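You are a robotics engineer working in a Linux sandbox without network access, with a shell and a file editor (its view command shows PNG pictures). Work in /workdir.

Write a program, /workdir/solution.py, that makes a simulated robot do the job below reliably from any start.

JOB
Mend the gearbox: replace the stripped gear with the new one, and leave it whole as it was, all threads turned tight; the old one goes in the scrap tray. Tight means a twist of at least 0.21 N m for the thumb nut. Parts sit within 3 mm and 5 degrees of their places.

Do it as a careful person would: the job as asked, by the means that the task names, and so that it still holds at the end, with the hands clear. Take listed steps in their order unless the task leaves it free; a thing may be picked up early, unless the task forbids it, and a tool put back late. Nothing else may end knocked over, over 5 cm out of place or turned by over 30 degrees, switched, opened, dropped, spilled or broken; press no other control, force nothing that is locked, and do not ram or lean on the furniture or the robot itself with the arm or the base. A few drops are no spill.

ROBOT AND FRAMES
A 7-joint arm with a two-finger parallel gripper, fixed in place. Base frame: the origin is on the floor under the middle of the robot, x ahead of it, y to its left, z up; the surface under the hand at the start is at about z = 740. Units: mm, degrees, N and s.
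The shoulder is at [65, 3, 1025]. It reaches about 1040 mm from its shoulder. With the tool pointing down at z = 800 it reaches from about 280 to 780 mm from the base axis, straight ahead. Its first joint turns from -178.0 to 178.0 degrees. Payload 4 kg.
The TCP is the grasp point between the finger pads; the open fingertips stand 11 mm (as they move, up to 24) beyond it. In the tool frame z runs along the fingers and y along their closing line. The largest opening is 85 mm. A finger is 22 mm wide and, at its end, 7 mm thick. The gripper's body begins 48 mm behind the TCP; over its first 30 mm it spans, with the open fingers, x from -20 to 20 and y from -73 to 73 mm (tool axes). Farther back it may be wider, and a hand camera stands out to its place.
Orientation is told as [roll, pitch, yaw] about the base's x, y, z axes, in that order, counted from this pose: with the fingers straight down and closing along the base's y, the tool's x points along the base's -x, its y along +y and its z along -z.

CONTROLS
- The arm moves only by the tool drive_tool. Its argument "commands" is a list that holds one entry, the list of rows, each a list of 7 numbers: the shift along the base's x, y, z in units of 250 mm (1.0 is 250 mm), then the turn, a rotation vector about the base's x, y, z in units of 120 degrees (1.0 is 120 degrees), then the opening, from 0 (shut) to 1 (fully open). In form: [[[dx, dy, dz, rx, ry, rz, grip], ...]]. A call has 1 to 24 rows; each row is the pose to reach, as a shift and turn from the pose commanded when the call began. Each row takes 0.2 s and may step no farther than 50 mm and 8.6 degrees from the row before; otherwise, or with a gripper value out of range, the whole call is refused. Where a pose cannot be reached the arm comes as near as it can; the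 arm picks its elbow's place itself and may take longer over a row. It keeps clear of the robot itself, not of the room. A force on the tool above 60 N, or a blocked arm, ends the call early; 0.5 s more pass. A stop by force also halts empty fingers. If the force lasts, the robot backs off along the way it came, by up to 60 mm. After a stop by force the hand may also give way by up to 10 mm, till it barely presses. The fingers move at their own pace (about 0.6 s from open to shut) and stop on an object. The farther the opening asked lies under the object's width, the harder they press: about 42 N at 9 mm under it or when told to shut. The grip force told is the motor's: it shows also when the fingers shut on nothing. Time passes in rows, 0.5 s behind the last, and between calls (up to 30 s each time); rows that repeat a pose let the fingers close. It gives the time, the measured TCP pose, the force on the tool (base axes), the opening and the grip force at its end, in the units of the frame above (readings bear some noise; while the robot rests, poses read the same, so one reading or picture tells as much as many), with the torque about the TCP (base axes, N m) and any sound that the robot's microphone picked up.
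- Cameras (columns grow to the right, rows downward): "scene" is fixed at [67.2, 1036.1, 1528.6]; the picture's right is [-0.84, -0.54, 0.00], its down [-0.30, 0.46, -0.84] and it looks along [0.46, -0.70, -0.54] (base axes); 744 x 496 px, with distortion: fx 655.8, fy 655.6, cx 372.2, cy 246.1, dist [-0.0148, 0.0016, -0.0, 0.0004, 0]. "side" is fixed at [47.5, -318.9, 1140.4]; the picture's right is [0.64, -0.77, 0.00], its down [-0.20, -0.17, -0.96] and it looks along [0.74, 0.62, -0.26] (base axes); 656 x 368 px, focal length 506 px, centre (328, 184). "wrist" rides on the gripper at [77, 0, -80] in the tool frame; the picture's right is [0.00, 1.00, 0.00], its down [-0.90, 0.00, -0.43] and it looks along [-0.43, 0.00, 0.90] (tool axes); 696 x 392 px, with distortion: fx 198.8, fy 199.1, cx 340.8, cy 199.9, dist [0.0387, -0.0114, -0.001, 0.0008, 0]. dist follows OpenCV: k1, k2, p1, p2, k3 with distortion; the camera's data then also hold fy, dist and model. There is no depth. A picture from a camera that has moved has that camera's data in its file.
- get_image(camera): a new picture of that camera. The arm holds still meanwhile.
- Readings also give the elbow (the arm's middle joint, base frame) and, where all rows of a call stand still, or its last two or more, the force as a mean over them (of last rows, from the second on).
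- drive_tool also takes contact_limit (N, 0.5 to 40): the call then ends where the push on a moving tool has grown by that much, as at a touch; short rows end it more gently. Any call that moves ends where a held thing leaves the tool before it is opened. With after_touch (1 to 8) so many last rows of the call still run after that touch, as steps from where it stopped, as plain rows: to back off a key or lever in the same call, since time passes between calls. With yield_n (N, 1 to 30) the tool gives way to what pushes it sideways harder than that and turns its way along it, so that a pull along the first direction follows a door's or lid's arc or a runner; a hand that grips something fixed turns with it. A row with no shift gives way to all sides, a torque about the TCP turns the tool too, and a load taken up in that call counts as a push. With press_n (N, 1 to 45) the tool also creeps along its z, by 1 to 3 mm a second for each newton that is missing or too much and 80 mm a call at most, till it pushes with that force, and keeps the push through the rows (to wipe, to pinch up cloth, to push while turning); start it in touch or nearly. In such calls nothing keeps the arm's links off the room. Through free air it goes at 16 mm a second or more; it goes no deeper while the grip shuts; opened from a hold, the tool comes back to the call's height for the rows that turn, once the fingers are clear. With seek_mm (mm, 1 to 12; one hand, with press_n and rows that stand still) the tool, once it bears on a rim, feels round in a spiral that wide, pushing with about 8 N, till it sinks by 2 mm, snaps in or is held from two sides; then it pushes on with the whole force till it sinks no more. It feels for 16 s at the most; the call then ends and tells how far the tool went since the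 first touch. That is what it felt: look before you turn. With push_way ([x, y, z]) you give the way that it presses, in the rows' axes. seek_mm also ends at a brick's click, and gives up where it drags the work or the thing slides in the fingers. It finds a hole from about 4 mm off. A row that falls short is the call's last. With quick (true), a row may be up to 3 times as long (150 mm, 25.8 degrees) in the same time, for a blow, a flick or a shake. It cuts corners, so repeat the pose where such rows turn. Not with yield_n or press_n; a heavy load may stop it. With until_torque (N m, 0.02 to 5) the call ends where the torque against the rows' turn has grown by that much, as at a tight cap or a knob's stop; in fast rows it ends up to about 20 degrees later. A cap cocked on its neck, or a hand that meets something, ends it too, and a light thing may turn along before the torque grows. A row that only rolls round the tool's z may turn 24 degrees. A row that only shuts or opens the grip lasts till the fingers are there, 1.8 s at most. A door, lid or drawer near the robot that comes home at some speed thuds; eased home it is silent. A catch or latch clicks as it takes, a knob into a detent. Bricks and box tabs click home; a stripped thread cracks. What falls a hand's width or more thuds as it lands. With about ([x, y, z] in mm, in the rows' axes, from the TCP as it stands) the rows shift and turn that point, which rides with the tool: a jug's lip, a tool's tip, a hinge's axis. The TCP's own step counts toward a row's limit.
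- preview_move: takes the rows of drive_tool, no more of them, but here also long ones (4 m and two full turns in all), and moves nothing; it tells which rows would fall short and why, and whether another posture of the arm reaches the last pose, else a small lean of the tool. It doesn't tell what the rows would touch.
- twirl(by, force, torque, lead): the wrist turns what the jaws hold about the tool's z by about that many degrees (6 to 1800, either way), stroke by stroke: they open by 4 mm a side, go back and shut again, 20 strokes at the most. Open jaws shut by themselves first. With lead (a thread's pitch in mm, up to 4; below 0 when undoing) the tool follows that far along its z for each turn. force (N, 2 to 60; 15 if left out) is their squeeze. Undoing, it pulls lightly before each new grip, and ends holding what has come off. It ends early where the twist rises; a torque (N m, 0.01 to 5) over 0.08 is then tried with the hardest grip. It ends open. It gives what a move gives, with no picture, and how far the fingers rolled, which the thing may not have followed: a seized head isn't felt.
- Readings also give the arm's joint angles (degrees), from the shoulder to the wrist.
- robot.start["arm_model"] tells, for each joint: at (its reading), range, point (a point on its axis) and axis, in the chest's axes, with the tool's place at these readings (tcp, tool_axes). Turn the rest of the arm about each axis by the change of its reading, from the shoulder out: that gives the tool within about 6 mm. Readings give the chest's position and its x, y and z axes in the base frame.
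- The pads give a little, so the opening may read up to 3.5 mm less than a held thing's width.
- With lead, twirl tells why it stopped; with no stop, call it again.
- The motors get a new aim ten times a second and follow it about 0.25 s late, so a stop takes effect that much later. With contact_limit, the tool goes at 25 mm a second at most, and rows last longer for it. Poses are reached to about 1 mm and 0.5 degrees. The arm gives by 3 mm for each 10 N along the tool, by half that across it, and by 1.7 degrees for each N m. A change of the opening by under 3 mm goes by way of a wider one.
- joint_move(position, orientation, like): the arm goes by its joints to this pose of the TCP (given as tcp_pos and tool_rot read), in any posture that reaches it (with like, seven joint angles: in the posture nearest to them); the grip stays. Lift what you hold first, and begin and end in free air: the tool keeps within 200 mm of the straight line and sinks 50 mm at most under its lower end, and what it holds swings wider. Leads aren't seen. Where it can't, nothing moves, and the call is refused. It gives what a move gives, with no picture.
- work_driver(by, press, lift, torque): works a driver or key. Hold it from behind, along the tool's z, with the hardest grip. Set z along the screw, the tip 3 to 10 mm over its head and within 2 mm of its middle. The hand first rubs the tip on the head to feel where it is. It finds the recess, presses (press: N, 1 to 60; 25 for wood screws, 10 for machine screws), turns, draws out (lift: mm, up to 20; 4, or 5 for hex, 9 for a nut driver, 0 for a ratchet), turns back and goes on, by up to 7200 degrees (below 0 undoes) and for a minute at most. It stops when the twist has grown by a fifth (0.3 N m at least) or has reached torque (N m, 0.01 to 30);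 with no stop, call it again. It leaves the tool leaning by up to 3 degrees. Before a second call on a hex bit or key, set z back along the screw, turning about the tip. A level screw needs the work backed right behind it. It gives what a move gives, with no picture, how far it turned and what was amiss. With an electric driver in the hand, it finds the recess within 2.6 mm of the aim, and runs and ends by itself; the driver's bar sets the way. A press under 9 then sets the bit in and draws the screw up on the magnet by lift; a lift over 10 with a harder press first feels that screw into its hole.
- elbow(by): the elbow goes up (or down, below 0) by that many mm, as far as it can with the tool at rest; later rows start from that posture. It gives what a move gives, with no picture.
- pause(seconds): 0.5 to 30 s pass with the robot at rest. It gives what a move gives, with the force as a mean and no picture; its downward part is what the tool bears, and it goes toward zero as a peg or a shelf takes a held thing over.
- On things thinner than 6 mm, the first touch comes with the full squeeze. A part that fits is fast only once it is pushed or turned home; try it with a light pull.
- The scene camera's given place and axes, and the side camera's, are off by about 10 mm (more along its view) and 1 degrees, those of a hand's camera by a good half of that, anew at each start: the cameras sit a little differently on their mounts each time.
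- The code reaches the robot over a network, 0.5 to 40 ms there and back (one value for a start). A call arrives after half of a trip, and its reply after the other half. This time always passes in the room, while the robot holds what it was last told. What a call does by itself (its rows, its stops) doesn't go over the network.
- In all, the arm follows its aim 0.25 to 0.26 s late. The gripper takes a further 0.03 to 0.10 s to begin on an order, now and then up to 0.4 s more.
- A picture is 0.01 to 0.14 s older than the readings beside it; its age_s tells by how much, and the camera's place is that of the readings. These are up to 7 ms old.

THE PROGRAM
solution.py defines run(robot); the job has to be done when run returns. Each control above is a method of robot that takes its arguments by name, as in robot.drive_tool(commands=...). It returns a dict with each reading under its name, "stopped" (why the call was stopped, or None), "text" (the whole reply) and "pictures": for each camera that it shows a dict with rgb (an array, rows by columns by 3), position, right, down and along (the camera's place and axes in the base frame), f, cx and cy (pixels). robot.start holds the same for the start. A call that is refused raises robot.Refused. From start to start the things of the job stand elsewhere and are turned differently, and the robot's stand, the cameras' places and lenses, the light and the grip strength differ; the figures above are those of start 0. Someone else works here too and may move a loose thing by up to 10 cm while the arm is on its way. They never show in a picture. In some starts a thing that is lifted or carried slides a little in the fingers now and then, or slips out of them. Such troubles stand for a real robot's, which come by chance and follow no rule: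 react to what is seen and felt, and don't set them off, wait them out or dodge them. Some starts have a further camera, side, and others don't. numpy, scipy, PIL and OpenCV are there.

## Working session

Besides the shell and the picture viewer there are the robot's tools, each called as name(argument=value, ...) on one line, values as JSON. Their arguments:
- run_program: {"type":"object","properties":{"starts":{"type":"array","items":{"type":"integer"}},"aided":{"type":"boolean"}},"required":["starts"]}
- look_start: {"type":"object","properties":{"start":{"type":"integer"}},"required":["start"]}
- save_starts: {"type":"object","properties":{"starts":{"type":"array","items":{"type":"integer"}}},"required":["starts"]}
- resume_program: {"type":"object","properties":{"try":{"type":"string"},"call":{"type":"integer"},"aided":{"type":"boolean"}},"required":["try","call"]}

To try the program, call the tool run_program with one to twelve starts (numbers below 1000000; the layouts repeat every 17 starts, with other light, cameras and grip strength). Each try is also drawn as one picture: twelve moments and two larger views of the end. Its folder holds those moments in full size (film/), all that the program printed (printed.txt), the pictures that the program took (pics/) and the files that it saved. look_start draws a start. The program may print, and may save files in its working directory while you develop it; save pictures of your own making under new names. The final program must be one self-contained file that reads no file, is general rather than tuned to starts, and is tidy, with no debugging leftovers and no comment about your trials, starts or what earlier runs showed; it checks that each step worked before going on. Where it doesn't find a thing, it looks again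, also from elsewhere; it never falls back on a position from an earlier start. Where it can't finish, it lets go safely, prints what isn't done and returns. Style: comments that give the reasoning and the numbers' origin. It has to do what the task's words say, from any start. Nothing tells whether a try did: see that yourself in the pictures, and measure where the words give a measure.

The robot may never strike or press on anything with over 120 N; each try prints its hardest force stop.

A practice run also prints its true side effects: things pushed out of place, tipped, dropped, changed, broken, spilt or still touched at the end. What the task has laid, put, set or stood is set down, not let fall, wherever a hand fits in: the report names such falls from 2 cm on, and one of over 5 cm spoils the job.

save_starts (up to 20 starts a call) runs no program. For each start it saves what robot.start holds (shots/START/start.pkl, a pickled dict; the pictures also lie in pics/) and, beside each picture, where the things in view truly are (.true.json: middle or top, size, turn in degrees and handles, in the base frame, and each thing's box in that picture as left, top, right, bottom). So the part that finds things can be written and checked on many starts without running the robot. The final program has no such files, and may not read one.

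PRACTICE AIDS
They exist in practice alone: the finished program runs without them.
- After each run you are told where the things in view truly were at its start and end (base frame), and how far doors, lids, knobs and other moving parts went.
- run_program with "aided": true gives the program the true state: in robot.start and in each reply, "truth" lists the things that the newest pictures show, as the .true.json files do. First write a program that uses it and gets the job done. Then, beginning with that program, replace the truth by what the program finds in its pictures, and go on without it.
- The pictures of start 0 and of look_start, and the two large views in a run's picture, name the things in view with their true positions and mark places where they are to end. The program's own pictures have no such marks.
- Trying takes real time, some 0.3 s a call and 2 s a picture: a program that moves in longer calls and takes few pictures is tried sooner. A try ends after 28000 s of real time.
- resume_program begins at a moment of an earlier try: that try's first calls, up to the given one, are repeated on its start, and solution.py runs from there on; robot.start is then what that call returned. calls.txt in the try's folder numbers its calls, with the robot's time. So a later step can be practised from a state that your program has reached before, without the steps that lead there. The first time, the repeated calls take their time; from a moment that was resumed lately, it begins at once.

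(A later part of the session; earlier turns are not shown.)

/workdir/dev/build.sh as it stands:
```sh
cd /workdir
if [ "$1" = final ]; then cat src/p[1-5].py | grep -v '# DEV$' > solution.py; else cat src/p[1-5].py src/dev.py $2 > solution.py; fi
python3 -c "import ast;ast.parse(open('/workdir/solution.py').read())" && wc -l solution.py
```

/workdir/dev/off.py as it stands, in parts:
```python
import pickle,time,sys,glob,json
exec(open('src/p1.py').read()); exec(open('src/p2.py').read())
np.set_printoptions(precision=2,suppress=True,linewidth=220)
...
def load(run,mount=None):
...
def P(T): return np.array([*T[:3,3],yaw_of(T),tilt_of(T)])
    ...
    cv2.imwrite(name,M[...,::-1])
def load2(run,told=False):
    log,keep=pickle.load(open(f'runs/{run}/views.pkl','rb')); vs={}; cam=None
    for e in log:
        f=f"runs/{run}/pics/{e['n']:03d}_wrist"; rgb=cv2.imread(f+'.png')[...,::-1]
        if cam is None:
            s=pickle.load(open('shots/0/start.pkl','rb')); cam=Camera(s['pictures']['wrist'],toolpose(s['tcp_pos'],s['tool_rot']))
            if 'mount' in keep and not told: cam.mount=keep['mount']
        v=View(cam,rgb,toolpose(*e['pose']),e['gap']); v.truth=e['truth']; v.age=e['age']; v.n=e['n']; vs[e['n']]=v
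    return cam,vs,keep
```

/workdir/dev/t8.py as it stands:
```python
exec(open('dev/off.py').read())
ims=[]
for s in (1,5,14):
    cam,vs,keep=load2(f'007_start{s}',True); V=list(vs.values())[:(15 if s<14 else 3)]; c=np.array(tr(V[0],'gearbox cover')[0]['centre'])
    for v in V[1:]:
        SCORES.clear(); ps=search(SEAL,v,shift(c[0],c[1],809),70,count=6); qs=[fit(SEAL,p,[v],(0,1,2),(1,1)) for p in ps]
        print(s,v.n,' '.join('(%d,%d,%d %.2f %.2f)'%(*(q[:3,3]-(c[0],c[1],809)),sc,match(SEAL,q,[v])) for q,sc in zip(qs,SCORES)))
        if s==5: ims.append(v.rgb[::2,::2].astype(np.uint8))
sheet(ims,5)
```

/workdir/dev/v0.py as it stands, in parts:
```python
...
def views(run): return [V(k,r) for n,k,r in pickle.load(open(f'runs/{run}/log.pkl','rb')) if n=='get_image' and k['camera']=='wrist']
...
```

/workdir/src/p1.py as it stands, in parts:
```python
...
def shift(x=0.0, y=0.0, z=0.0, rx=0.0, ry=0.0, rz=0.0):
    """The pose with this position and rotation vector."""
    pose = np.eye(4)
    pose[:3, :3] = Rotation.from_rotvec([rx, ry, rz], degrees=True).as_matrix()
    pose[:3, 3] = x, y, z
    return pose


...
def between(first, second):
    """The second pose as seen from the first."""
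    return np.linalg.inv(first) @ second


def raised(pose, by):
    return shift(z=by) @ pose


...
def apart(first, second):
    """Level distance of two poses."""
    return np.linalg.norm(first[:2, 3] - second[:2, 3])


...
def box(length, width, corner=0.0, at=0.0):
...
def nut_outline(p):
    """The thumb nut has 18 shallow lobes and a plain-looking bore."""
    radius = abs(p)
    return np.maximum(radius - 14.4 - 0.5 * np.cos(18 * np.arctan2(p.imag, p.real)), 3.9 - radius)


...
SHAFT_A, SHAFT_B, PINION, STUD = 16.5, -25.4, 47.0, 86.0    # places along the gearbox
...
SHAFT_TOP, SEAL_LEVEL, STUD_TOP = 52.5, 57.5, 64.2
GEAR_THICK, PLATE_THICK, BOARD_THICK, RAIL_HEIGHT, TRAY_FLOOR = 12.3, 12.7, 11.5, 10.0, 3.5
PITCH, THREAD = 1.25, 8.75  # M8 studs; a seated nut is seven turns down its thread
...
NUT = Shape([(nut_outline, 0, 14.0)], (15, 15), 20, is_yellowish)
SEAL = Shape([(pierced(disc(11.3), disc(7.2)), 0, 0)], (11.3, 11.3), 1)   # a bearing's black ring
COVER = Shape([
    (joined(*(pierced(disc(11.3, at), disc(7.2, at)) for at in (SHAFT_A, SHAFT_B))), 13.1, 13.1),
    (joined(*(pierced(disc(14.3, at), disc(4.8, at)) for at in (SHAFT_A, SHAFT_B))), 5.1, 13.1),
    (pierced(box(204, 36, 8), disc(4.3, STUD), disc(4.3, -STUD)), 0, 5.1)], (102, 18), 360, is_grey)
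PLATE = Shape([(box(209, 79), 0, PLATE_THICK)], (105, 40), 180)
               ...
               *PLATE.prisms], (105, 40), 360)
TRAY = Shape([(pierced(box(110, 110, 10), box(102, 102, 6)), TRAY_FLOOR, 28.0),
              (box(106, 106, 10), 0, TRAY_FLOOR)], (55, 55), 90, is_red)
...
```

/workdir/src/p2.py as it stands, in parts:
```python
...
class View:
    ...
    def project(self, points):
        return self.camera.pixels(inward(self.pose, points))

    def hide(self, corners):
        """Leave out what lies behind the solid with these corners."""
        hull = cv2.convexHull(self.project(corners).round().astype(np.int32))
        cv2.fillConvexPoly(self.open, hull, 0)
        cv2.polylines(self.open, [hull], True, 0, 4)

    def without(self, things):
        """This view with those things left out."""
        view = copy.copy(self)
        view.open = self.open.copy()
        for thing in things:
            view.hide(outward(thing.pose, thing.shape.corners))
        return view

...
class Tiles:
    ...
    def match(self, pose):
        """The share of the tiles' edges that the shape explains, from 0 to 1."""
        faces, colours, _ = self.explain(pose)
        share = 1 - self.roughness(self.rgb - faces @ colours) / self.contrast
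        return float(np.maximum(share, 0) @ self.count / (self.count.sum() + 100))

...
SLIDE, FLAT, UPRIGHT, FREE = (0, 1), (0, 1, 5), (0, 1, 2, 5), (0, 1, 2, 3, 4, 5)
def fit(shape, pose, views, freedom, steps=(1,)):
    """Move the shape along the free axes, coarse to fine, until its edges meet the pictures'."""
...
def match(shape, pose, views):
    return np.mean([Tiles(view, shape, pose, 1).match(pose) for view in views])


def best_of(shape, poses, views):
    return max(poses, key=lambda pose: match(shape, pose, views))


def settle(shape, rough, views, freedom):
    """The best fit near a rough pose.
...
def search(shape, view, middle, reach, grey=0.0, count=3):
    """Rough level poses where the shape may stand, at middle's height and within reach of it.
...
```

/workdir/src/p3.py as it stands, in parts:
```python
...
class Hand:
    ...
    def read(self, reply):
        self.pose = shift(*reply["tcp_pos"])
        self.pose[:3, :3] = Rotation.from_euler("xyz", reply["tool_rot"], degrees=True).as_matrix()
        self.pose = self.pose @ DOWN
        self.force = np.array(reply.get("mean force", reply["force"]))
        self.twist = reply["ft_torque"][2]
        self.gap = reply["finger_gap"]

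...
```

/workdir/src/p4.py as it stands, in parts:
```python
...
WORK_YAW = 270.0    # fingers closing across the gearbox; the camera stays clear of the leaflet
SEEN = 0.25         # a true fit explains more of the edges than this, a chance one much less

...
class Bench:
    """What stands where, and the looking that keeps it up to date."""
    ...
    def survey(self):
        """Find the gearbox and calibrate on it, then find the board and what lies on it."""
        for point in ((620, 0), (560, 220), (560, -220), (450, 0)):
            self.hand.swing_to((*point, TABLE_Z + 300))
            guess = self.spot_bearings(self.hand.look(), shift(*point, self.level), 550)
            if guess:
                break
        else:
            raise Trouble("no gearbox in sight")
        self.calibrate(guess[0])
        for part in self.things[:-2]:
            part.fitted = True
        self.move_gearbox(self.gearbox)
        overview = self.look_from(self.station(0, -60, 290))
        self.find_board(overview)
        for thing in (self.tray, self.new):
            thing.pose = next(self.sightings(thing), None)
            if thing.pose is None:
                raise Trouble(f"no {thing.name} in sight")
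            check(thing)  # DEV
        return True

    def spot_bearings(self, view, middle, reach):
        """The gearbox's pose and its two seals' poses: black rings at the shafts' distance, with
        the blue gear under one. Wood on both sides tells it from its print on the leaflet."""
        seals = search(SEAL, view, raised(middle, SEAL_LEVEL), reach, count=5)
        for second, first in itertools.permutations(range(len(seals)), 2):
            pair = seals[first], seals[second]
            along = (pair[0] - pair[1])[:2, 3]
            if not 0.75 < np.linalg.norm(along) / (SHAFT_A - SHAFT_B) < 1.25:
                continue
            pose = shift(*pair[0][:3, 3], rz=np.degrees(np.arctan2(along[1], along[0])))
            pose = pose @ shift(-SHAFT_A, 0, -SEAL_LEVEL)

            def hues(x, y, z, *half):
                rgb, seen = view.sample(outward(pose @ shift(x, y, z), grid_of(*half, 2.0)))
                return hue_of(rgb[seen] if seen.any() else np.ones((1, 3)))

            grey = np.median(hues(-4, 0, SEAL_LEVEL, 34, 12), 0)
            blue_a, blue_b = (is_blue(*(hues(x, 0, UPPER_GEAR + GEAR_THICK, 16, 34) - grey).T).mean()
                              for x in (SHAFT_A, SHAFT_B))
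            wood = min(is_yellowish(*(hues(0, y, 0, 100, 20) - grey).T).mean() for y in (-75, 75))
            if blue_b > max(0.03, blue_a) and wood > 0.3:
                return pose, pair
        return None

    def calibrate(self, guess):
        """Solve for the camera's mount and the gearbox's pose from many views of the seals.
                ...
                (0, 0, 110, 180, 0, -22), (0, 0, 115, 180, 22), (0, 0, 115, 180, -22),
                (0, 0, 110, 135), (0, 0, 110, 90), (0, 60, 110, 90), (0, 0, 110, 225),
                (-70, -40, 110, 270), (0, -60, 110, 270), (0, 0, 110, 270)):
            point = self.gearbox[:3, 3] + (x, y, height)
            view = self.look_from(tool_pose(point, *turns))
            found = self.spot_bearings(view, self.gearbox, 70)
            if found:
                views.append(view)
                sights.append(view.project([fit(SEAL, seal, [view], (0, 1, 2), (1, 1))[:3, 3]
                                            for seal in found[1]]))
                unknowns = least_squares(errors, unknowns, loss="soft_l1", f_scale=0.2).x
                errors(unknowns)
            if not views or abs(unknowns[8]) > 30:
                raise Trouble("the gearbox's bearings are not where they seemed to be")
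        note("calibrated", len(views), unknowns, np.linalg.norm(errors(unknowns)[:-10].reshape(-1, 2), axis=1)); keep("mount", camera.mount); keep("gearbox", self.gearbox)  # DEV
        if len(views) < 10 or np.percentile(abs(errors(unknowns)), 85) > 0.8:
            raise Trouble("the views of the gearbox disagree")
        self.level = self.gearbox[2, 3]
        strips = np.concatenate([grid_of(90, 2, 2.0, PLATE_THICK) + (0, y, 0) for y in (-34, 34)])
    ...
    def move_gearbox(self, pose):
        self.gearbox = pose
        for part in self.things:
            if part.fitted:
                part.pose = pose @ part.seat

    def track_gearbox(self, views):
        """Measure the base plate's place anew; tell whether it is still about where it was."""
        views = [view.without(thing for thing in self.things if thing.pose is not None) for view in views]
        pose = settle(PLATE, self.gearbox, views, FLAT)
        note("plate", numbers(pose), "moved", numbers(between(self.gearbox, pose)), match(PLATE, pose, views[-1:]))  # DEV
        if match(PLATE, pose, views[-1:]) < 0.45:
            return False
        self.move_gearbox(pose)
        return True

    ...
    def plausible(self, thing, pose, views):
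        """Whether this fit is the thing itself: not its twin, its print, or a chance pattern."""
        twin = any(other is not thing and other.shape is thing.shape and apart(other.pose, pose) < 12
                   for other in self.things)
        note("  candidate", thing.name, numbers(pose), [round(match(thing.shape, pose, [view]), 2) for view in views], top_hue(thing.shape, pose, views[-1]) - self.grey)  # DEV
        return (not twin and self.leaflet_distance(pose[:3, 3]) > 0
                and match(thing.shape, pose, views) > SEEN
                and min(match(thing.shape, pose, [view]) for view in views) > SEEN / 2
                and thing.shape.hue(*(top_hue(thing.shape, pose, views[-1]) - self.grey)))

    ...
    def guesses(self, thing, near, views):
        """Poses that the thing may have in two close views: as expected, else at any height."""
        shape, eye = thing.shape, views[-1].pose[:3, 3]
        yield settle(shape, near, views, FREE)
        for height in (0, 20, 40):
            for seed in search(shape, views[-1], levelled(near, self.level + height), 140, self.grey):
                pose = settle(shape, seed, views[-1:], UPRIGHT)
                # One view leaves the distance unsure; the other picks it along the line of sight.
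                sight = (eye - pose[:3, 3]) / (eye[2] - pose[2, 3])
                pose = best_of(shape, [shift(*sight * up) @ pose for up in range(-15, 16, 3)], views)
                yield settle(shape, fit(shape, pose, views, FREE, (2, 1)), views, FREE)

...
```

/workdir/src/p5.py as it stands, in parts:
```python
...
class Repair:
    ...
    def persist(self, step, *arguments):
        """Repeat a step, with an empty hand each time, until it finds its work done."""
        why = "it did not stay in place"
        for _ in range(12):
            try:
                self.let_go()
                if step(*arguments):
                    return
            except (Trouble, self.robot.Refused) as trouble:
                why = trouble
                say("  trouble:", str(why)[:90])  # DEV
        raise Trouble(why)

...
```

```bash
cd /workdir && ls runs/007_start1/pics | head -14 | tr '\n' ' '; head -5 runs/007_start1/calls.txt | cut -c1-150; sed -i "s/{e\['n'\]:03d}_wrist/{e['n']+1:03d}_wrist/" dev/off.py; python3 dev/t8.py
```

```text
000_scene.json 000_scene.png 000_side.json 000_side.png 000_wrist.json 000_wrist.png 003_wrist.json 003_wrist.png 005_wrist.json 005_wrist.png 007_wrist.json 007_wrist.png 010_wrist.json 010_wrist.png 1 8.1 s joint_move
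2 8.1 s get_image
3 10.5 s drive_tool
4 10.5 s get_image
5 12.1 s drive_tool[ WARN:0@0.410] global loadsave.cpp:275 findDecoder imread_('runs/007_start1/pics/009_wrist.png'): can't open/read file: check file path/integrity
Traceback (most recent call last):
  File "/workdir/dev/t8.py", line 4, in <module>
    cam,vs,keep=load2(f'007_start{s}',True); V=list(vs.values())[:(15 if s<14 else 3)]; c=np.array(tr(V[0],'gearbox cover')[0]['centre'])
                ~~~~~^^^^^^^^^^^^^^^^^^^^^^
  File "<string>", line 35, in load2
TypeError: 'NoneType' object is not subscriptable
```

```bash
cd /workdir && python3 - <<'E'
s=open('dev/off.py').read()
s=s.replace('''    for e in log:
        f=f"runs/{run}/pics/{e['n']+1:03d}_wrist"; rgb=cv2.imread(f+'.png')[...,::-1]''','''    files=sorted(glob.glob(f'runs/{run}/pics/*_wrist.png'),key=lambda f:int(f.split('/')[-1].split('_')[0]))[-len(log):]
    for e,f in zip(log,files):
        if only and e['n'] not in only: continue
        rgb=cv2.imread(f)[...,::-1]''').replace("def load2(run,told=False)","def load2(run,told=False,only=None)").replace("v.n=e['n'];","v.n=e['n']; v.file=f;")
open('dev/off.py','w').write(s)
E
sed -i "s/load2(f'007_start{s}',True)/load2(f'007_start{s}',True,range(40))/" dev/t8.py; python3 dev/t8.py
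```

```text
1 4 (0,21,-6 0.68 0.52) (0,-21,-6 0.59 0.49) (28,-12,-1 0.24 0.06) (12,0,1 0.22 0.15) (11,46,0 0.20 0.09) (28,26,3 0.20 0.03)
1 6 (0,18,-7 0.53 0.39) (0,-24,-8 0.46 0.32) (10,-59,8 0.39 0.14) (37,-25,9 0.26 0.19) (30,3,1 0.21 0.06) (-44,40,0 0.21 0.09)
1 8 (1,-21,-2 0.55 0.46) (1,20,-2 0.54 0.51) (5,55,10 0.25 0.24) (26,-30,-1 0.22 0.10) (-14,-31,3 0.19 0.05) (-2,38,1 0.17 0.12)
1 10 (1,-21,-2 0.71 0.46) (1,20,-2 0.69 0.53) (1,-66,13 0.20 0.11) (-15,-18,2 0.19 0.06) (23,-16,2 0.18 0.05) (10,0,4 0.17 0.07)
1 12 (2,20,-3 0.60 0.48) (2,-21,-3 0.55 0.44) (30,-19,0 0.22 0.07) (-2,-20,2 0.17 0.08) (6,-64,2 0.16 0.21) (13,39,7 0.15 0.13)
1 14 (1,21,-1 0.56 0.42) (1,-20,-2 0.47 0.53) (29,-24,2 0.22 0.11) (13,37,9 0.19 0.13) (13,-1,9 0.17 0.14) (-6,-56,-5 0.17 0.12)
1 16 (0,18,-4 0.61 0.48) (0,-23,-5 0.55 0.52) (29,-20,-1 0.24 0.10) (33,-53,10 0.20 0.07) (11,-67,6 0.18 0.16) (11,-45,-2 0.18 0.10)
1 18 (3,-23,-4 0.47 0.52) (2,19,-5 0.30 0.50) (29,-38,0 0.24 0.07) (17,41,-1 0.18 0.08) (-11,-33,-1 0.17 0.02) (35,41,0 0.14 0.10)
1 20 (3,-26,-4 0.52 0.42) (3,16,-4 0.52 0.48) (0,62,3 0.36 0.04) (7,35,-3 0.22 0.11) (-21,-41,1 0.21 0.05) (15,-43,7 0.20 0.05)
1 22 (3,-26,-2 0.65 0.43) (3,15,-3 0.57 0.49) (3,59,6 0.25 0.09) (-19,-25,-4 0.21 0.05) (19,-26,6 0.19 0.07) (6,33,7 0.18 0.08)
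1 24 (-1,19,-4 0.59 0.53) (-2,-22,-6 0.45 0.50) (4,-66,5 0.30 0.08) (26,-11,0 0.25 0.04) (10,-46,3 0.19 0.19) (26,35,0 0.17 0.07)
1 26 (-3,18,-4 0.52 0.46) (-3,-23,-4 0.49 0.41) (-33,-10,3 0.27 0.05) (-40,-43,8 0.20 0.03) (-19,-38,10 0.19 0.12) (-36,0,8 0.18 0.08)
1 28 (-3,17,-2 0.74 0.48) (-3,-24,-4 0.52 0.40) (16,-18,4 0.23 0.04) (-24,-56,4 0.23 0.15) (18,-57,9 0.23 0.11) (-24,-15,2 0.23 0.06)
1 30 (-3,17,-4 0.62 0.43) (-3,-23,-3 0.60 0.40) (-2,-57,11 0.36 0.17) (-26,-46,-3 0.27 0.11) (19,-40,0 0.26 0.08) (15,-8,0 0.22 0.09)
5 4 (6,-33,14 0.38 0.35) (6,9,16 0.34 0.39) (30,-28,-1 0.27 0.10) (12,36,1 0.19 0.07) (-2,-11,0 0.16 0.11) (30,15,0 0.16 0.01)
5 6 (30,-18,4 0.24 0.08) (8,74,7 0.23 0.11) (29,23,5 0.23 0.08) (29,-36,0 0.22 0.05) (7,8,17 0.20 0.31) (-70,-10,3 0.20 0.44)
5 8 (10,-47,12 0.34 0.16) (2,-20,8 0.25 0.22) (29,-50,3 0.23 0.07) (0,28,5 0.22 0.20) (7,1,8 0.20 0.16) (26,-7,1 0.20 0.06)
5 10 (32,-35,8 0.21 0.06) (-18,-35,5 0.20 0.08) (9,64,6 0.19 0.16) (6,11,14 0.18 0.27) (-5,-4,3 0.17 0.09) (7,-32,18 0.17 0.49)
5 12 (22,-34,1 0.28 0.11) (0,-32,19 0.24 0.42) (0,9,19 0.21 0.43) (-10,-12,4 0.21 0.16) (23,0,1 0.19 0.07) (23,26,3 0.19 0.10)
5 14 (33,41,1 0.33 0.08) (33,-41,4 0.30 0.02) (36,-27,5 0.22 0.05) (11,40,1 0.22 0.07) (39,0,4 0.21 0.02) (-3,9,3 0.21 0.20)
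5 16 (31,-9,0 0.27 0.12) (27,-21,0 0.25 0.10) (26,-32,-1 0.20 0.04) (29,-54,4 0.20 0.03) (34,40,5 0.20 0.03) (35,53,7 0.19 0.04)
5 18 (21,-40,0 0.25 0.10) (-12,-17,1 0.21 0.14) (22,-30,5 0.20 0.12) (20,28,-3 0.19 0.06) (20,41,-2 0.19 0.06) (3,-12,-3 0.18 0.12)
5 20 (16,-30,2 0.22 0.08) (-31,-30,1 0.21 0.08) (-7,9,18 0.20 0.40) (-16,50,-6 0.19 0.09) (1,50,-5 0.19 0.09) (-7,-32,20 0.19 0.33)
5 22 (17,-31,7 0.20 0.03) (-29,-29,0 0.19 0.04) (0,-11,0 0.18 0.09) (-19,-10,2 0.18 0.07) (-7,-31,22 0.17 0.32) (-7,9,20 0.17 0.33)
5 24 (9,15,16 0.26 0.45) (9,-28,13 0.23 0.28) (33,-15,-1 0.23 0.01) (1,-61,1 0.22 0.02) (33,-27,-2 0.18 0.02) (34,37,-2 0.18 0.03)
5 26 (-15,-23,5 0.29 0.03) (-18,-4,0 0.23 0.06) (7,24,19 0.23 0.40) (8,-18,18 0.23 0.32) (-19,-60,4 0.20 0.07) (20,-2,0 0.19 0.15)
5 28 (7,23,20 0.24 0.36) (-17,-13,0 0.24 0.10) (32,-17,-4 0.23 0.06) (-17,-64,-2 0.22 0.11) (7,-18,18 0.21 0.37) (0,-55,-3 0.18 0.09)
5 30 (-17,-56,3 0.32 0.15) (34,-58,1 0.29 0.17) (7,23,17 0.27 0.37) (7,-20,14 0.26 0.32) (33,-12,0 0.22 0.09) (-18,-20,-6 0.22 0.08)
14 4 (0,20,2 0.70 0.56) (0,-22,2 0.65 0.52) (25,-15,-1 0.25 0.05) (-6,-1,-2 0.21 0.07) (8,0,1 0.21 0.15) (7,46,0 0.19 0.09)
14 6 (0,19,3 0.53 0.41) (0,-23,3 0.47 0.40) (33,-29,13 0.25 0.20) (23,39,2 0.22 0.04) (25,-15,-1 0.20 0.06) (25,-1,1 0.20 0.05)
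```

```bash
cd /workdir && python3 - <<'E'
s=open('src/p4.py').read()
a=s.index("        seals = search(SEAL, view, raised(middle"); b=s.index("            def hues(")
s=s[:a]+'''        # Until it is calibrated the camera may misjudge the distance, and so the size, by 20 mm.
        seals = [fit(SEAL, seed, [view], (0, 1, 2), (1, 1)) for off in (0, 16, -16)
                 for seed in search(SEAL, view, raised(middle, SEAL_LEVEL + off), reach, count=4)]
        scored = [(match(SEAL, seal, [view]), seal) for seal in seals]
        for (score_a, a), (score_b, b) in sorted(itertools.permutations(scored, 2),
                                                 key=lambda pair: -pair[0][0] * pair[1][0]):
            if min(score_a, score_b) < 0.2:
                continue
            pair = np.array([view.slid_to(seal, middle[2, 3] + SEAL_LEVEL)[:3, 3] for seal in (a, b)])
            along = pair[0] - pair[1]
            if not 0.8 < np.linalg.norm(along) / (SHAFT_A - SHAFT_B) < 1.2:
                continue
            pose = shift(*pair[0], rz=np.degrees(np.arctan2(along[1], along[0])))
            pose = pose @ shift(-SHAFT_A, 0, -SEAL_LEVEL)

'''+s[b:]
s=s.replace('''                sights.append(view.project([fit(SEAL, seal, [view], (0, 1, 2), (1, 1))[:3, 3]
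                                            for seal in found[1]]))
''','''                sights.append(view.project(found[1]))
''')
s=s.replace('''        for point in ((620, 0), (560, 220)''','''        self.hand.camera.mount = self.hand.camera.told_mount
        for point in ((620, 0), (560, 220)''')
s=s.replace('''        shape, eye = thing.shape, views[-1].pose[:3, 3]
''','''        shape = thing.shape
''').replace('''                sight = (eye - pose[:3, 3]) / (eye[2] - pose[2, 3])
                pose = best_of(shape, [shift(*sight * up) @ pose for up in range(-15, 16, 3)], views)
''','''                pose = best_of(shape, [views[-1].slid_to(pose, pose[2, 3] + up)
                                       for up in range(-15, 16, 3)], views)
''')
open('src/p4.py','w').write(s)
s=open('src/p2.py').read()
s=s.replace('''    def hide(self, corners):''','''    def slid_to(self, pose, z):
        """The pose moved along the line of sight to this height."""
        sight = (self.pose - pose)[:3, 3]
        return shift(*sight * (z - pose[2, 3]) / sight[2]) @ pose

    def hide(self, corners):''')
open('src/p2.py','w').write(s)
E
cat >> dev/off.py <<'E'
exec(open('src/p3.py').read()); exec(open('src/p4.py').read())
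def note(*a): pass
def numbers(T): return P(T)
def check(t): pass
say=note
E
cat > dev/t9.py <<'E'
exec(open('dev/off.py').read())
def note(*a): print('   ',*a)
def keep(*a): pass
out={}
for s in (1,3,5,7,8,10,14,15):
    cam,vs=load(f'006_start{s}'); b=Bench(None); t=time.time(); g=b.spot_bearings(vs[0],shift(620,0,751.5),550); print(s,g and P(g[0]),[round(match(SEAL,fit(SEAL,shift(*p),[vs[0]],(0,1,2),(1,1)),[vs[0]]),2) for p in g[1]],'%.1fs'%(time.time()-t))
for s in (1,5,7,10):
    cam,vs,_=load2(f'007_start{s}',True,range(31)); V=list(vs.values())
    class H: camera=cam
    b=Bench(H); it=iter(V[1:]); b.look_from=lambda p:next(it)
    b.calibrate(b.spot_bearings(V[0],shift(620,0,751.5),550)[0]); print(s,P(b.gearbox),b.grey); out[s]=(cam.mount,b.gearbox)
pickle.dump(out,open('dev/mountsC.pkl','wb'))
E
python3 dev/t9.py
```

```text
1 [692.35  15.96 751.5   90.01   0.  ] [np.float64(0.56), np.float64(0.59)] 1.6s
3 [635.77 -89.14 751.5   90.43   0.  ] [np.float64(0.51), np.float64(0.42)] 1.5s
5 [645.72 -49.4  751.5   90.03   0.  ] [np.float64(0.43), np.float64(0.39)] 1.4s
7 [692.55 -36.03 751.5   90.2    0.  ] [np.float64(0.56), np.float64(0.52)] 1.4s
8 [694.01 -36.83 751.5   90.21   0.  ] [np.float64(0.53), np.float64(0.42)] 1.5s
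10 [642.45   8.7  751.5   90.87   0.  ] [np.float64(0.44), np.float64(0.49)] 1.4s
14 [741.61 116.26 751.5   89.97   0.  ] [np.float64(0.51), np.float64(0.51)] 1.4s
15 [ 631.17 -189.04  751.5    89.71    0.  ] [np.float64(0.38), np.float64(0.32)] 1.4s
    calibrated 14 [ 2.25  2.73 -3.43 -0.22  0.51  0.41 -5.36  1.74  0.58 -0.16] [0.09 0.1  0.21 0.01 0.04 0.1  0.19 0.02 0.24 0.31 0.3  0.15 0.04 0.26 0.24 0.17 0.08 0.09 0.19 0.27 0.22 0.2  0.17 0.11 0.34 0.16 0.37 0.22]
1 [689.95  10.12 752.08  89.92   0.  ] [-0.02  0.02]
    calibrated 13 [-6.87 -2.38 19.13 -0.43 -0.26  0.13 10.23  5.47  0.42 -0.15] [0.17 0.   0.15 0.36 0.25 0.27 0.22 0.36 0.18 0.17 0.1  0.48 0.12 0.09 0.27 0.14 0.24 0.15 0.22 0.46 0.41 0.21 0.46 0.24 0.26 0.45]
5 [640.1  -39.84 751.92  89.94   0.  ] [ 0.03 -0.08]
    calibrated 13 [  2.38   7.08 -13.98   0.12  -0.     0.25  -4.2    0.03   0.08  -0.55] [0.13 0.05 0.04 0.2  0.07 0.07 0.17 0.12 0.27 0.32 0.05 0.07 0.08 0.11 0.22 0.36 0.05 0.14 0.08 0.07 0.49 0.41 0.31 0.23 0.23 0.39]
7 [690.05 -40.04 751.58  89.87   0.  ] [ 0.01 -0.03]
    calibrated 14 [-0.97  1.76 -4.48 -0.26 -0.36  0.25  2.25  1.6   0.41 -0.25] [0.26 0.22 0.09 0.04 0.08 0.44 0.28 0.26 0.25 0.18 0.42 0.11 0.1  0.05 0.29 0.06 0.21 0.35 0.31 0.08 0.3  0.32 0.21 0.24 0.28 0.21 0.38 0.43]
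10 [640.03   9.98 751.91  89.94   0.  ] [ 0.05 -0.03]
```

```bash
cd /workdir && cat > dev/t10.py <<'E'
exec(open('dev/off.py').read())
M=pickle.load(open('dev/mountsC.pkl','rb'))
for s in M:
    cam,vs,_=load2(f'007_start{s}',True,range(31 if s==5 else 70)); cam.mount,G=M[s]; V=list(vs.values())
    b=Bench(None)
    for p in b.things[:-2]: p.fitted=True
    b.move_gearbox(G); W={n:v.without(b.things[:-2]) for n,v in vs.items()}
    e=lambda p:P(between(G,p))[:4]
    print(s,'plate all',e(fit(PLATE,G,list(W.values())[1:15],UPRIGHT)),'cover all',e(fit(COVER,b.cover.pose,[v.without(b.nuts) for v in V[1:15]],UPRIGHT)),'nuts',*[e(settle(NUT,n.pose,V[1:15],UPRIGHT)) for n in b.nuts])
    print('   single',*[e(fit(PLATE,G,[W[n]],FLAT))[[0,1,3]] for n in (10,20,22,28,30)],[round(match(PLATE,G,[W[n]]),2).item() for n in (10,20,22,28,30)])
    if s!=5:
        print('   pairs',*[e(fit(PLATE,G,[W[n],W[n+2]],FLAT))[[0,1,3]] for n in (28,40,46,52,58,64) if n+2 in W and (s!=7 or n<42)])
        print('   off by 3,10,30: ',[round(match(PLATE,G@shift(d,d),[W[30]]),2).item() for d in (3,10,30)])
E
python3 dev/t10.py
```

```text
1 plate all [-0.01  0.15  1.22  0.06] cover all [ 0.01  0.03 44.16  0.03] nuts [-85.99  -0.06  49.11   6.71] [85.73  0.03 48.7   6.79]
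   single [-0.47 -0.19  0.16] [ 0.1  -0.61 -0.28] [ 0.25 -0.27  0.44] [-0.45  0.41  0.17] [-0.29  0.03 -0.07] [0.46, 0.45, 0.33, 0.38, 0.46]
   pairs [-0.32  0.18  0.01] [-0.11  0.14  0.03] [-0.42  0.49  0.14] [-0.2   0.32  0.19] [-0.33  0.16  0.15] [-0.39  0.19  0.21]
   off by 3,10,30:  [0.01, 0.06, 0.01]
5 plate all [-0.13  0.16  0.97  0.01] cover all [-0.01 -0.01 44.28  0.06] nuts [-86.12   0.02  48.93   6.53] [85.57  0.02 48.92  6.84]
   single [ 0.34 -0.62 -0.06] [ 0.71  0.24 -0.19] [ 0.19  0.39 -0.16] [-0.5   0.32 -0.01] [ 0.26  0.31 -0.  ] [0.18, 0.32, 0.33, 0.42, 0.46]
7 plate all [ 0.1  -0.05  0.91  0.04] cover all [-0.06 -0.01 44.39  0.02] nuts [-86.44  -0.06  48.67   6.73] [85.98  0.08 48.54  6.88]
   single [-0.38 -0.47  0.06] [-0.73 -0.18  0.12] [ 0.22 -0.07  0.17] [-0.51  0.43  0.13] [0.48 0.41 0.11] [0.5, 0.43, 0.44, 0.45, 0.52]
   pairs [0.07 0.41 0.11] [0.14 0.44 0.16]
   off by 3,10,30:  [0.06, 0.06, 0.01]
10 plate all [0.21 0.09 0.99 0.01] cover all [ 0.01 -0.02 44.09 -0.01] nuts [-86.23   0.03  48.71   6.83] [85.89 -0.   48.84  6.83]
   single [-0.07 -0.12  0.06] [-0.54 -0.41 -0.01] [-0.39 -0.03 -0.2 ] [-0.44  0.32 -0.1 ] [ 0.18 -0.06 -0.05] [0.45, 0.3, 0.31, 0.34, 0.41]
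   pairs [-0.03  0.08 -0.07] [-0.4   0.36 -0.03] [-0.25  0.27 -0.17] [-0.33  0.44 -0.08] [-0.35  0.23 -0.05] [-0.18  0.29 -0.07]
   off by 3,10,30:  [0.03, 0.05, 0.01]
```

```bash
cd /workdir && python3 - <<'E'
s=open('src/p1.py').read()
s=s.replace("12.3, 12.7, 11.5, 10.0, 3.5","12.3, 13.6, 11.5, 10.0, 3.5").replace("radius - 14.4 -","radius - 14.3 -").replace("TRAY_FLOOR, 28.0)","TRAY_FLOOR, 27.0)").replace("box(110, 110, 10), box(102, 102, 6)","box(109, 109, 10), box(101, 101, 6)")
open('src/p1.py','w').write(s)
s=open('src/p4.py').read()
s=s.replace("views[-1:]) < 0.45:","views[-1:]) < SEEN:").replace("SEEN = 0.25  ","SEEN = 0.2   ").replace("[round(match(thing.shape, pose, [view]), 2) for view in views]","np.array([match(thing.shape, pose, [view]) for view in views])")
s=s.replace('''        yield settle(shape, near, views, FREE)
''','''        yield settle(shape, near, views, FREE)
        if thing.seat is not None and apart(near, self.gearbox @ thing.seat) < 100:
            yield settle(shape, self.gearbox @ thing.seat, views, FREE)
''')
open('src/p4.py','w').write(s)
s=open('src/p5.py').read().replace("for _ in range(12):","for _ in range(6):"); open('src/p5.py','w').write(s)
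E
sh dev/build.sh dev
```

```text
1337 solution.py
```

run_program(starts=[1,7,10,14], aided=true)

```text
start 1: the program ran to its end; ended at 696 s after 443 calls; force stops 0; side effects: none; picture: runs/008_start1/film.png
truly, at the start (base frame, mm): new gear middle [792.0, -259.0, 758.0], turned 34.0 degrees; small gear middle [690.0, 26.0, 788.0], turned -90.0 degrees; large gear middle [690.0, -15.0, 788.0], turned -90.0 degrees; gearbox cover middle [690.0, 10.0, 803.0], turned -90.0 degrees; thumb nut middle [690.0, 96.0, 808.0], turned -90.0 degrees; thumb nut middle [690.0, -76.0, 808.0], turned -90.0 degrees; stripped gear middle [690.0, 26.0, 776.0], turned -90.0 degrees; scrap tray top [745.0, 225.0, 755.0], turned -90.0 degrees; gearbox base middle [690.0, 10.0, 784.0], turned -90.0 degrees; gearbox kit board middle [670.0, 10.0, 751.0], turned -90.0 degrees
truly, at the end (base frame, mm): new gear middle [690.0, 27.0, 776.0], turned 150.0 degrees; small gear middle [690.0, 27.0, 788.0], turned -90.0 degrees; large gear middle [690.0, -15.0, 788.0], turned -90.0 degrees; gearbox cover middle [610.0, -240.0, 768.0], turned -90.0 degrees; thumb nut middle [608.0, 100.0, 758.0], turned -112.0 degrees; thumb nut middle [608.0, -81.0, 758.0], turned -96.0 degrees; stripped gear middle [746.0, 226.0, 762.0], turned -103.0 degrees; scrap tray top [745.0, 225.0, 755.0], turned -90.0 degrees; gearbox kit board middle [670.0, 10.0, 751.0], turned -90.0 degrees; gearbox base middle [689.0, 10.0, 784.0], turned -90.0 degrees; drive gearbox leaflet middle [937.0, 17.0, 873.0], turned -90.0 degrees
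Could not fit the cover: the cover can't be fitted as it is held.
Not done: fit the cover; screw the thumb nut tight; screw the thumb nut tight
calls 443 clock 695.9 real 1104 cpu 49 troubles 7 pecks 14

start 7: the program ran to its end; ended at 901 s after 572 calls; force stops 0; side effects: none; picture: runs/008_start7/film.png
truly, at the start (base frame, mm): new gear middle [707.0, -220.0, 758.0], turned -9.0 degrees; small gear middle [690.0, -24.0, 788.0], turned -90.0 degrees; large gear middle [690.0, -66.0, 788.0], turned -90.0 degrees; gearbox cover middle [690.0, -40.0, 803.0], turned -90.0 degrees; thumb nut middle [690.0, 46.0, 808.0], turned -90.0 degrees; thumb nut middle [690.0, -126.0, 808.0], turned -90.0 degrees; stripped gear middle [690.0, -24.0, 776.0], turned -90.0 degrees; scrap tray top [745.0, 175.0, 755.0], turned -90.0 degrees
truly, at the end (base frame, mm): new gear middle [689.0, -23.0, 776.0], turned -30.0 degrees; small gear middle [689.0, -23.0, 788.0], turned -90.0 degrees; large gear middle [689.0, -65.0, 788.0], turned -90.0 degrees; gearbox cover middle [689.0, -40.0, 803.0], turned -90.0 degrees; thumb nut middle [689.0, 46.0, 808.0], turned 86.0 degrees; thumb nut middle [689.0, -126.0, 808.0], turned -116.0 degrees; stripped gear middle [744.0, 175.0, 762.0], turned -137.0 degrees; scrap tray top [745.0, 175.0, 755.0], turned -90.0 degrees; gearbox base middle [689.0, -40.0, 784.0], turned -90.0 degrees; gearbox kit board middle [670.0, -40.0, 751.0], turned -90.0 degrees; scrap tray middle [745.0, 175.0, 765.0], turned -90.0 degrees; drive gearbox leaflet middle [945.0, 8.0, 873.0], turned -89.0 degrees
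The gearbox is mended and the stripped gear lies in the scrap tray.
calls 572 clock 901.2 real 1513 cpu 49 troubles 3 pecks 7

start 10: the program ran to its end; ended at 872 s after 568 calls; force stops 0; side effects: none; picture: runs/008_start10/film.png
truly, at the start (base frame, mm): new gear middle [723.0, -141.0, 758.0], turned -87.0 degrees; small gear middle [640.0, 26.0, 788.0], turned -90.0 degrees; large gear middle [640.0, -16.0, 788.0], turned -90.0 degrees; gearbox cover middle [640.0, 10.0, 803.0], turned -90.0 degrees; thumb nut middle [640.0, 96.0, 808.0], turned -90.0 degrees; thumb nut middle [640.0, -76.0, 808.0], turned -90.0 degrees; stripped gear middle [640.0, 26.0, 776.0], turned -90.0 degrees; scrap tray top [695.0, 225.0, 755.0], turned -90.0 degrees; gearbox base middle [640.0, 10.0, 784.0], turned -90.0 degrees; gearbox kit board middle [620.0, 10.0, 751.0], turned -90.0 degrees
truly, at the end (base frame, mm): new gear middle [640.0, 26.0, 776.0], turned -90.0 degrees; small gear middle [640.0, 26.0, 788.0], turned -90.0 degrees; large gear middle [640.0, -15.0, 788.0], turned -90.0 degrees; gearbox cover middle [639.0, 10.0, 803.0], turned -90.0 degrees; thumb nut middle [639.0, 96.0, 808.0], turned -172.0 degrees; thumb nut middle [640.0, -76.0, 808.0], turned -176.0 degrees; stripped gear middle [696.0, 225.0, 762.0], turned -87.0 degrees; scrap tray top [695.0, 225.0, 755.0], turned -90.0 degrees; gearbox base middle [640.0, 10.0, 784.0], turned -90.0 degrees; gearbox kit board middle [620.0, 10.0, 751.0], turned -90.0 degrees; scrap tray middle [695.0, 225.0, 765.0], turned -90.0 degrees; drive gearbox leaflet middle [896.0, -4.0, 873.0], turned -90.0 degrees
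The gearbox is mended and the stripped gear lies in the scrap tray.
calls 568 clock 872.2 real 1452 cpu 55 troubles 4 pecks 3

start 14: the program ran to its end; ended at 922 s after 542 calls; force stops 0; side effects: none; picture: runs/008_start14/film.png
truly, at the start (base frame, mm): new gear middle [708.0, -62.0, 758.0], turned 11.0 degrees; small gear middle [740.0, 126.0, 788.0], turned -90.0 degrees; large gear middle [740.0, 84.0, 788.0], turned -90.0 degrees; gearbox cover middle [740.0, 110.0, 803.0], turned -90.0 degrees; thumb nut middle [740.0, 196.0, 808.0], turned -90.0 degrees; thumb nut middle [740.0, 24.0, 808.0], turned -90.0 degrees; stripped gear middle [740.0, 126.0, 776.0], turned -90.0 degrees; scrap tray top [795.0, 325.0, 755.0], turned -90.0 degrees
truly, at the end (base frame, mm): new gear middle [739.0, 126.0, 776.0], turned 31.0 degrees; small gear middle [739.0, 126.0, 788.0], turned -89.0 degrees; large gear middle [739.0, 85.0, 788.0], turned -90.0 degrees; gearbox cover middle [739.0, 110.0, 803.0], turned -90.0 degrees; thumb nut middle [739.0, 196.0, 808.0], turned 63.0 degrees; thumb nut middle [739.0, 24.0, 808.0], turned -175.0 degrees; stripped gear middle [790.0, 324.0, 762.0], turned -158.0 degrees; scrap tray top [795.0, 325.0, 755.0], turned -90.0 degrees; gearbox base middle [739.0, 110.0, 784.0], turned -90.0 degrees; gearbox kit board middle [720.0, 110.0, 751.0], turned -90.0 degrees; drive gearbox leaflet middle [985.0, 110.0, 873.0], turned -90.0 degrees; scrap tray middle [795.0, 325.0, 765.0], turned -90.0 degrees
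The gearbox is mended and the stripped gear lies in the scrap tray.
calls 542 clock 921.6 real 1534 cpu 46 troubles 2 pecks 7
```

```bash
cd /workdir; ls; ls runs | tail -20; wc -l src/*.py; cat dev/build.sh
```

```text
dev
pics
runs
shots
solution.py
src
start0
004_start2
005_start2
006_start1
006_start10
006_start14
006_start15
006_start3
006_start5
006_start7
006_start8
007_start1
007_start10
007_start14
007_start15
007_start5
007_start7
008_start1
008_start10
008_start14
008_start7
   33 src/dev.py
  188 src/p1.py
  289 src/p2.py
  144 src/p3.py
  321 src/p4.py
  362 src/p5.py
    5 src/x1.py
 1342 total
cd /workdir
if [ "$1" = final ]; then cat src/p[1-5].py | grep -v '# DEV$' > solution.py; else cat src/p[1-5].py src/dev.py $2 > solution.py; fi
python3 -c "import ast;ast.parse(open('/workdir/solution.py').read())" && wc -l solution.py
```

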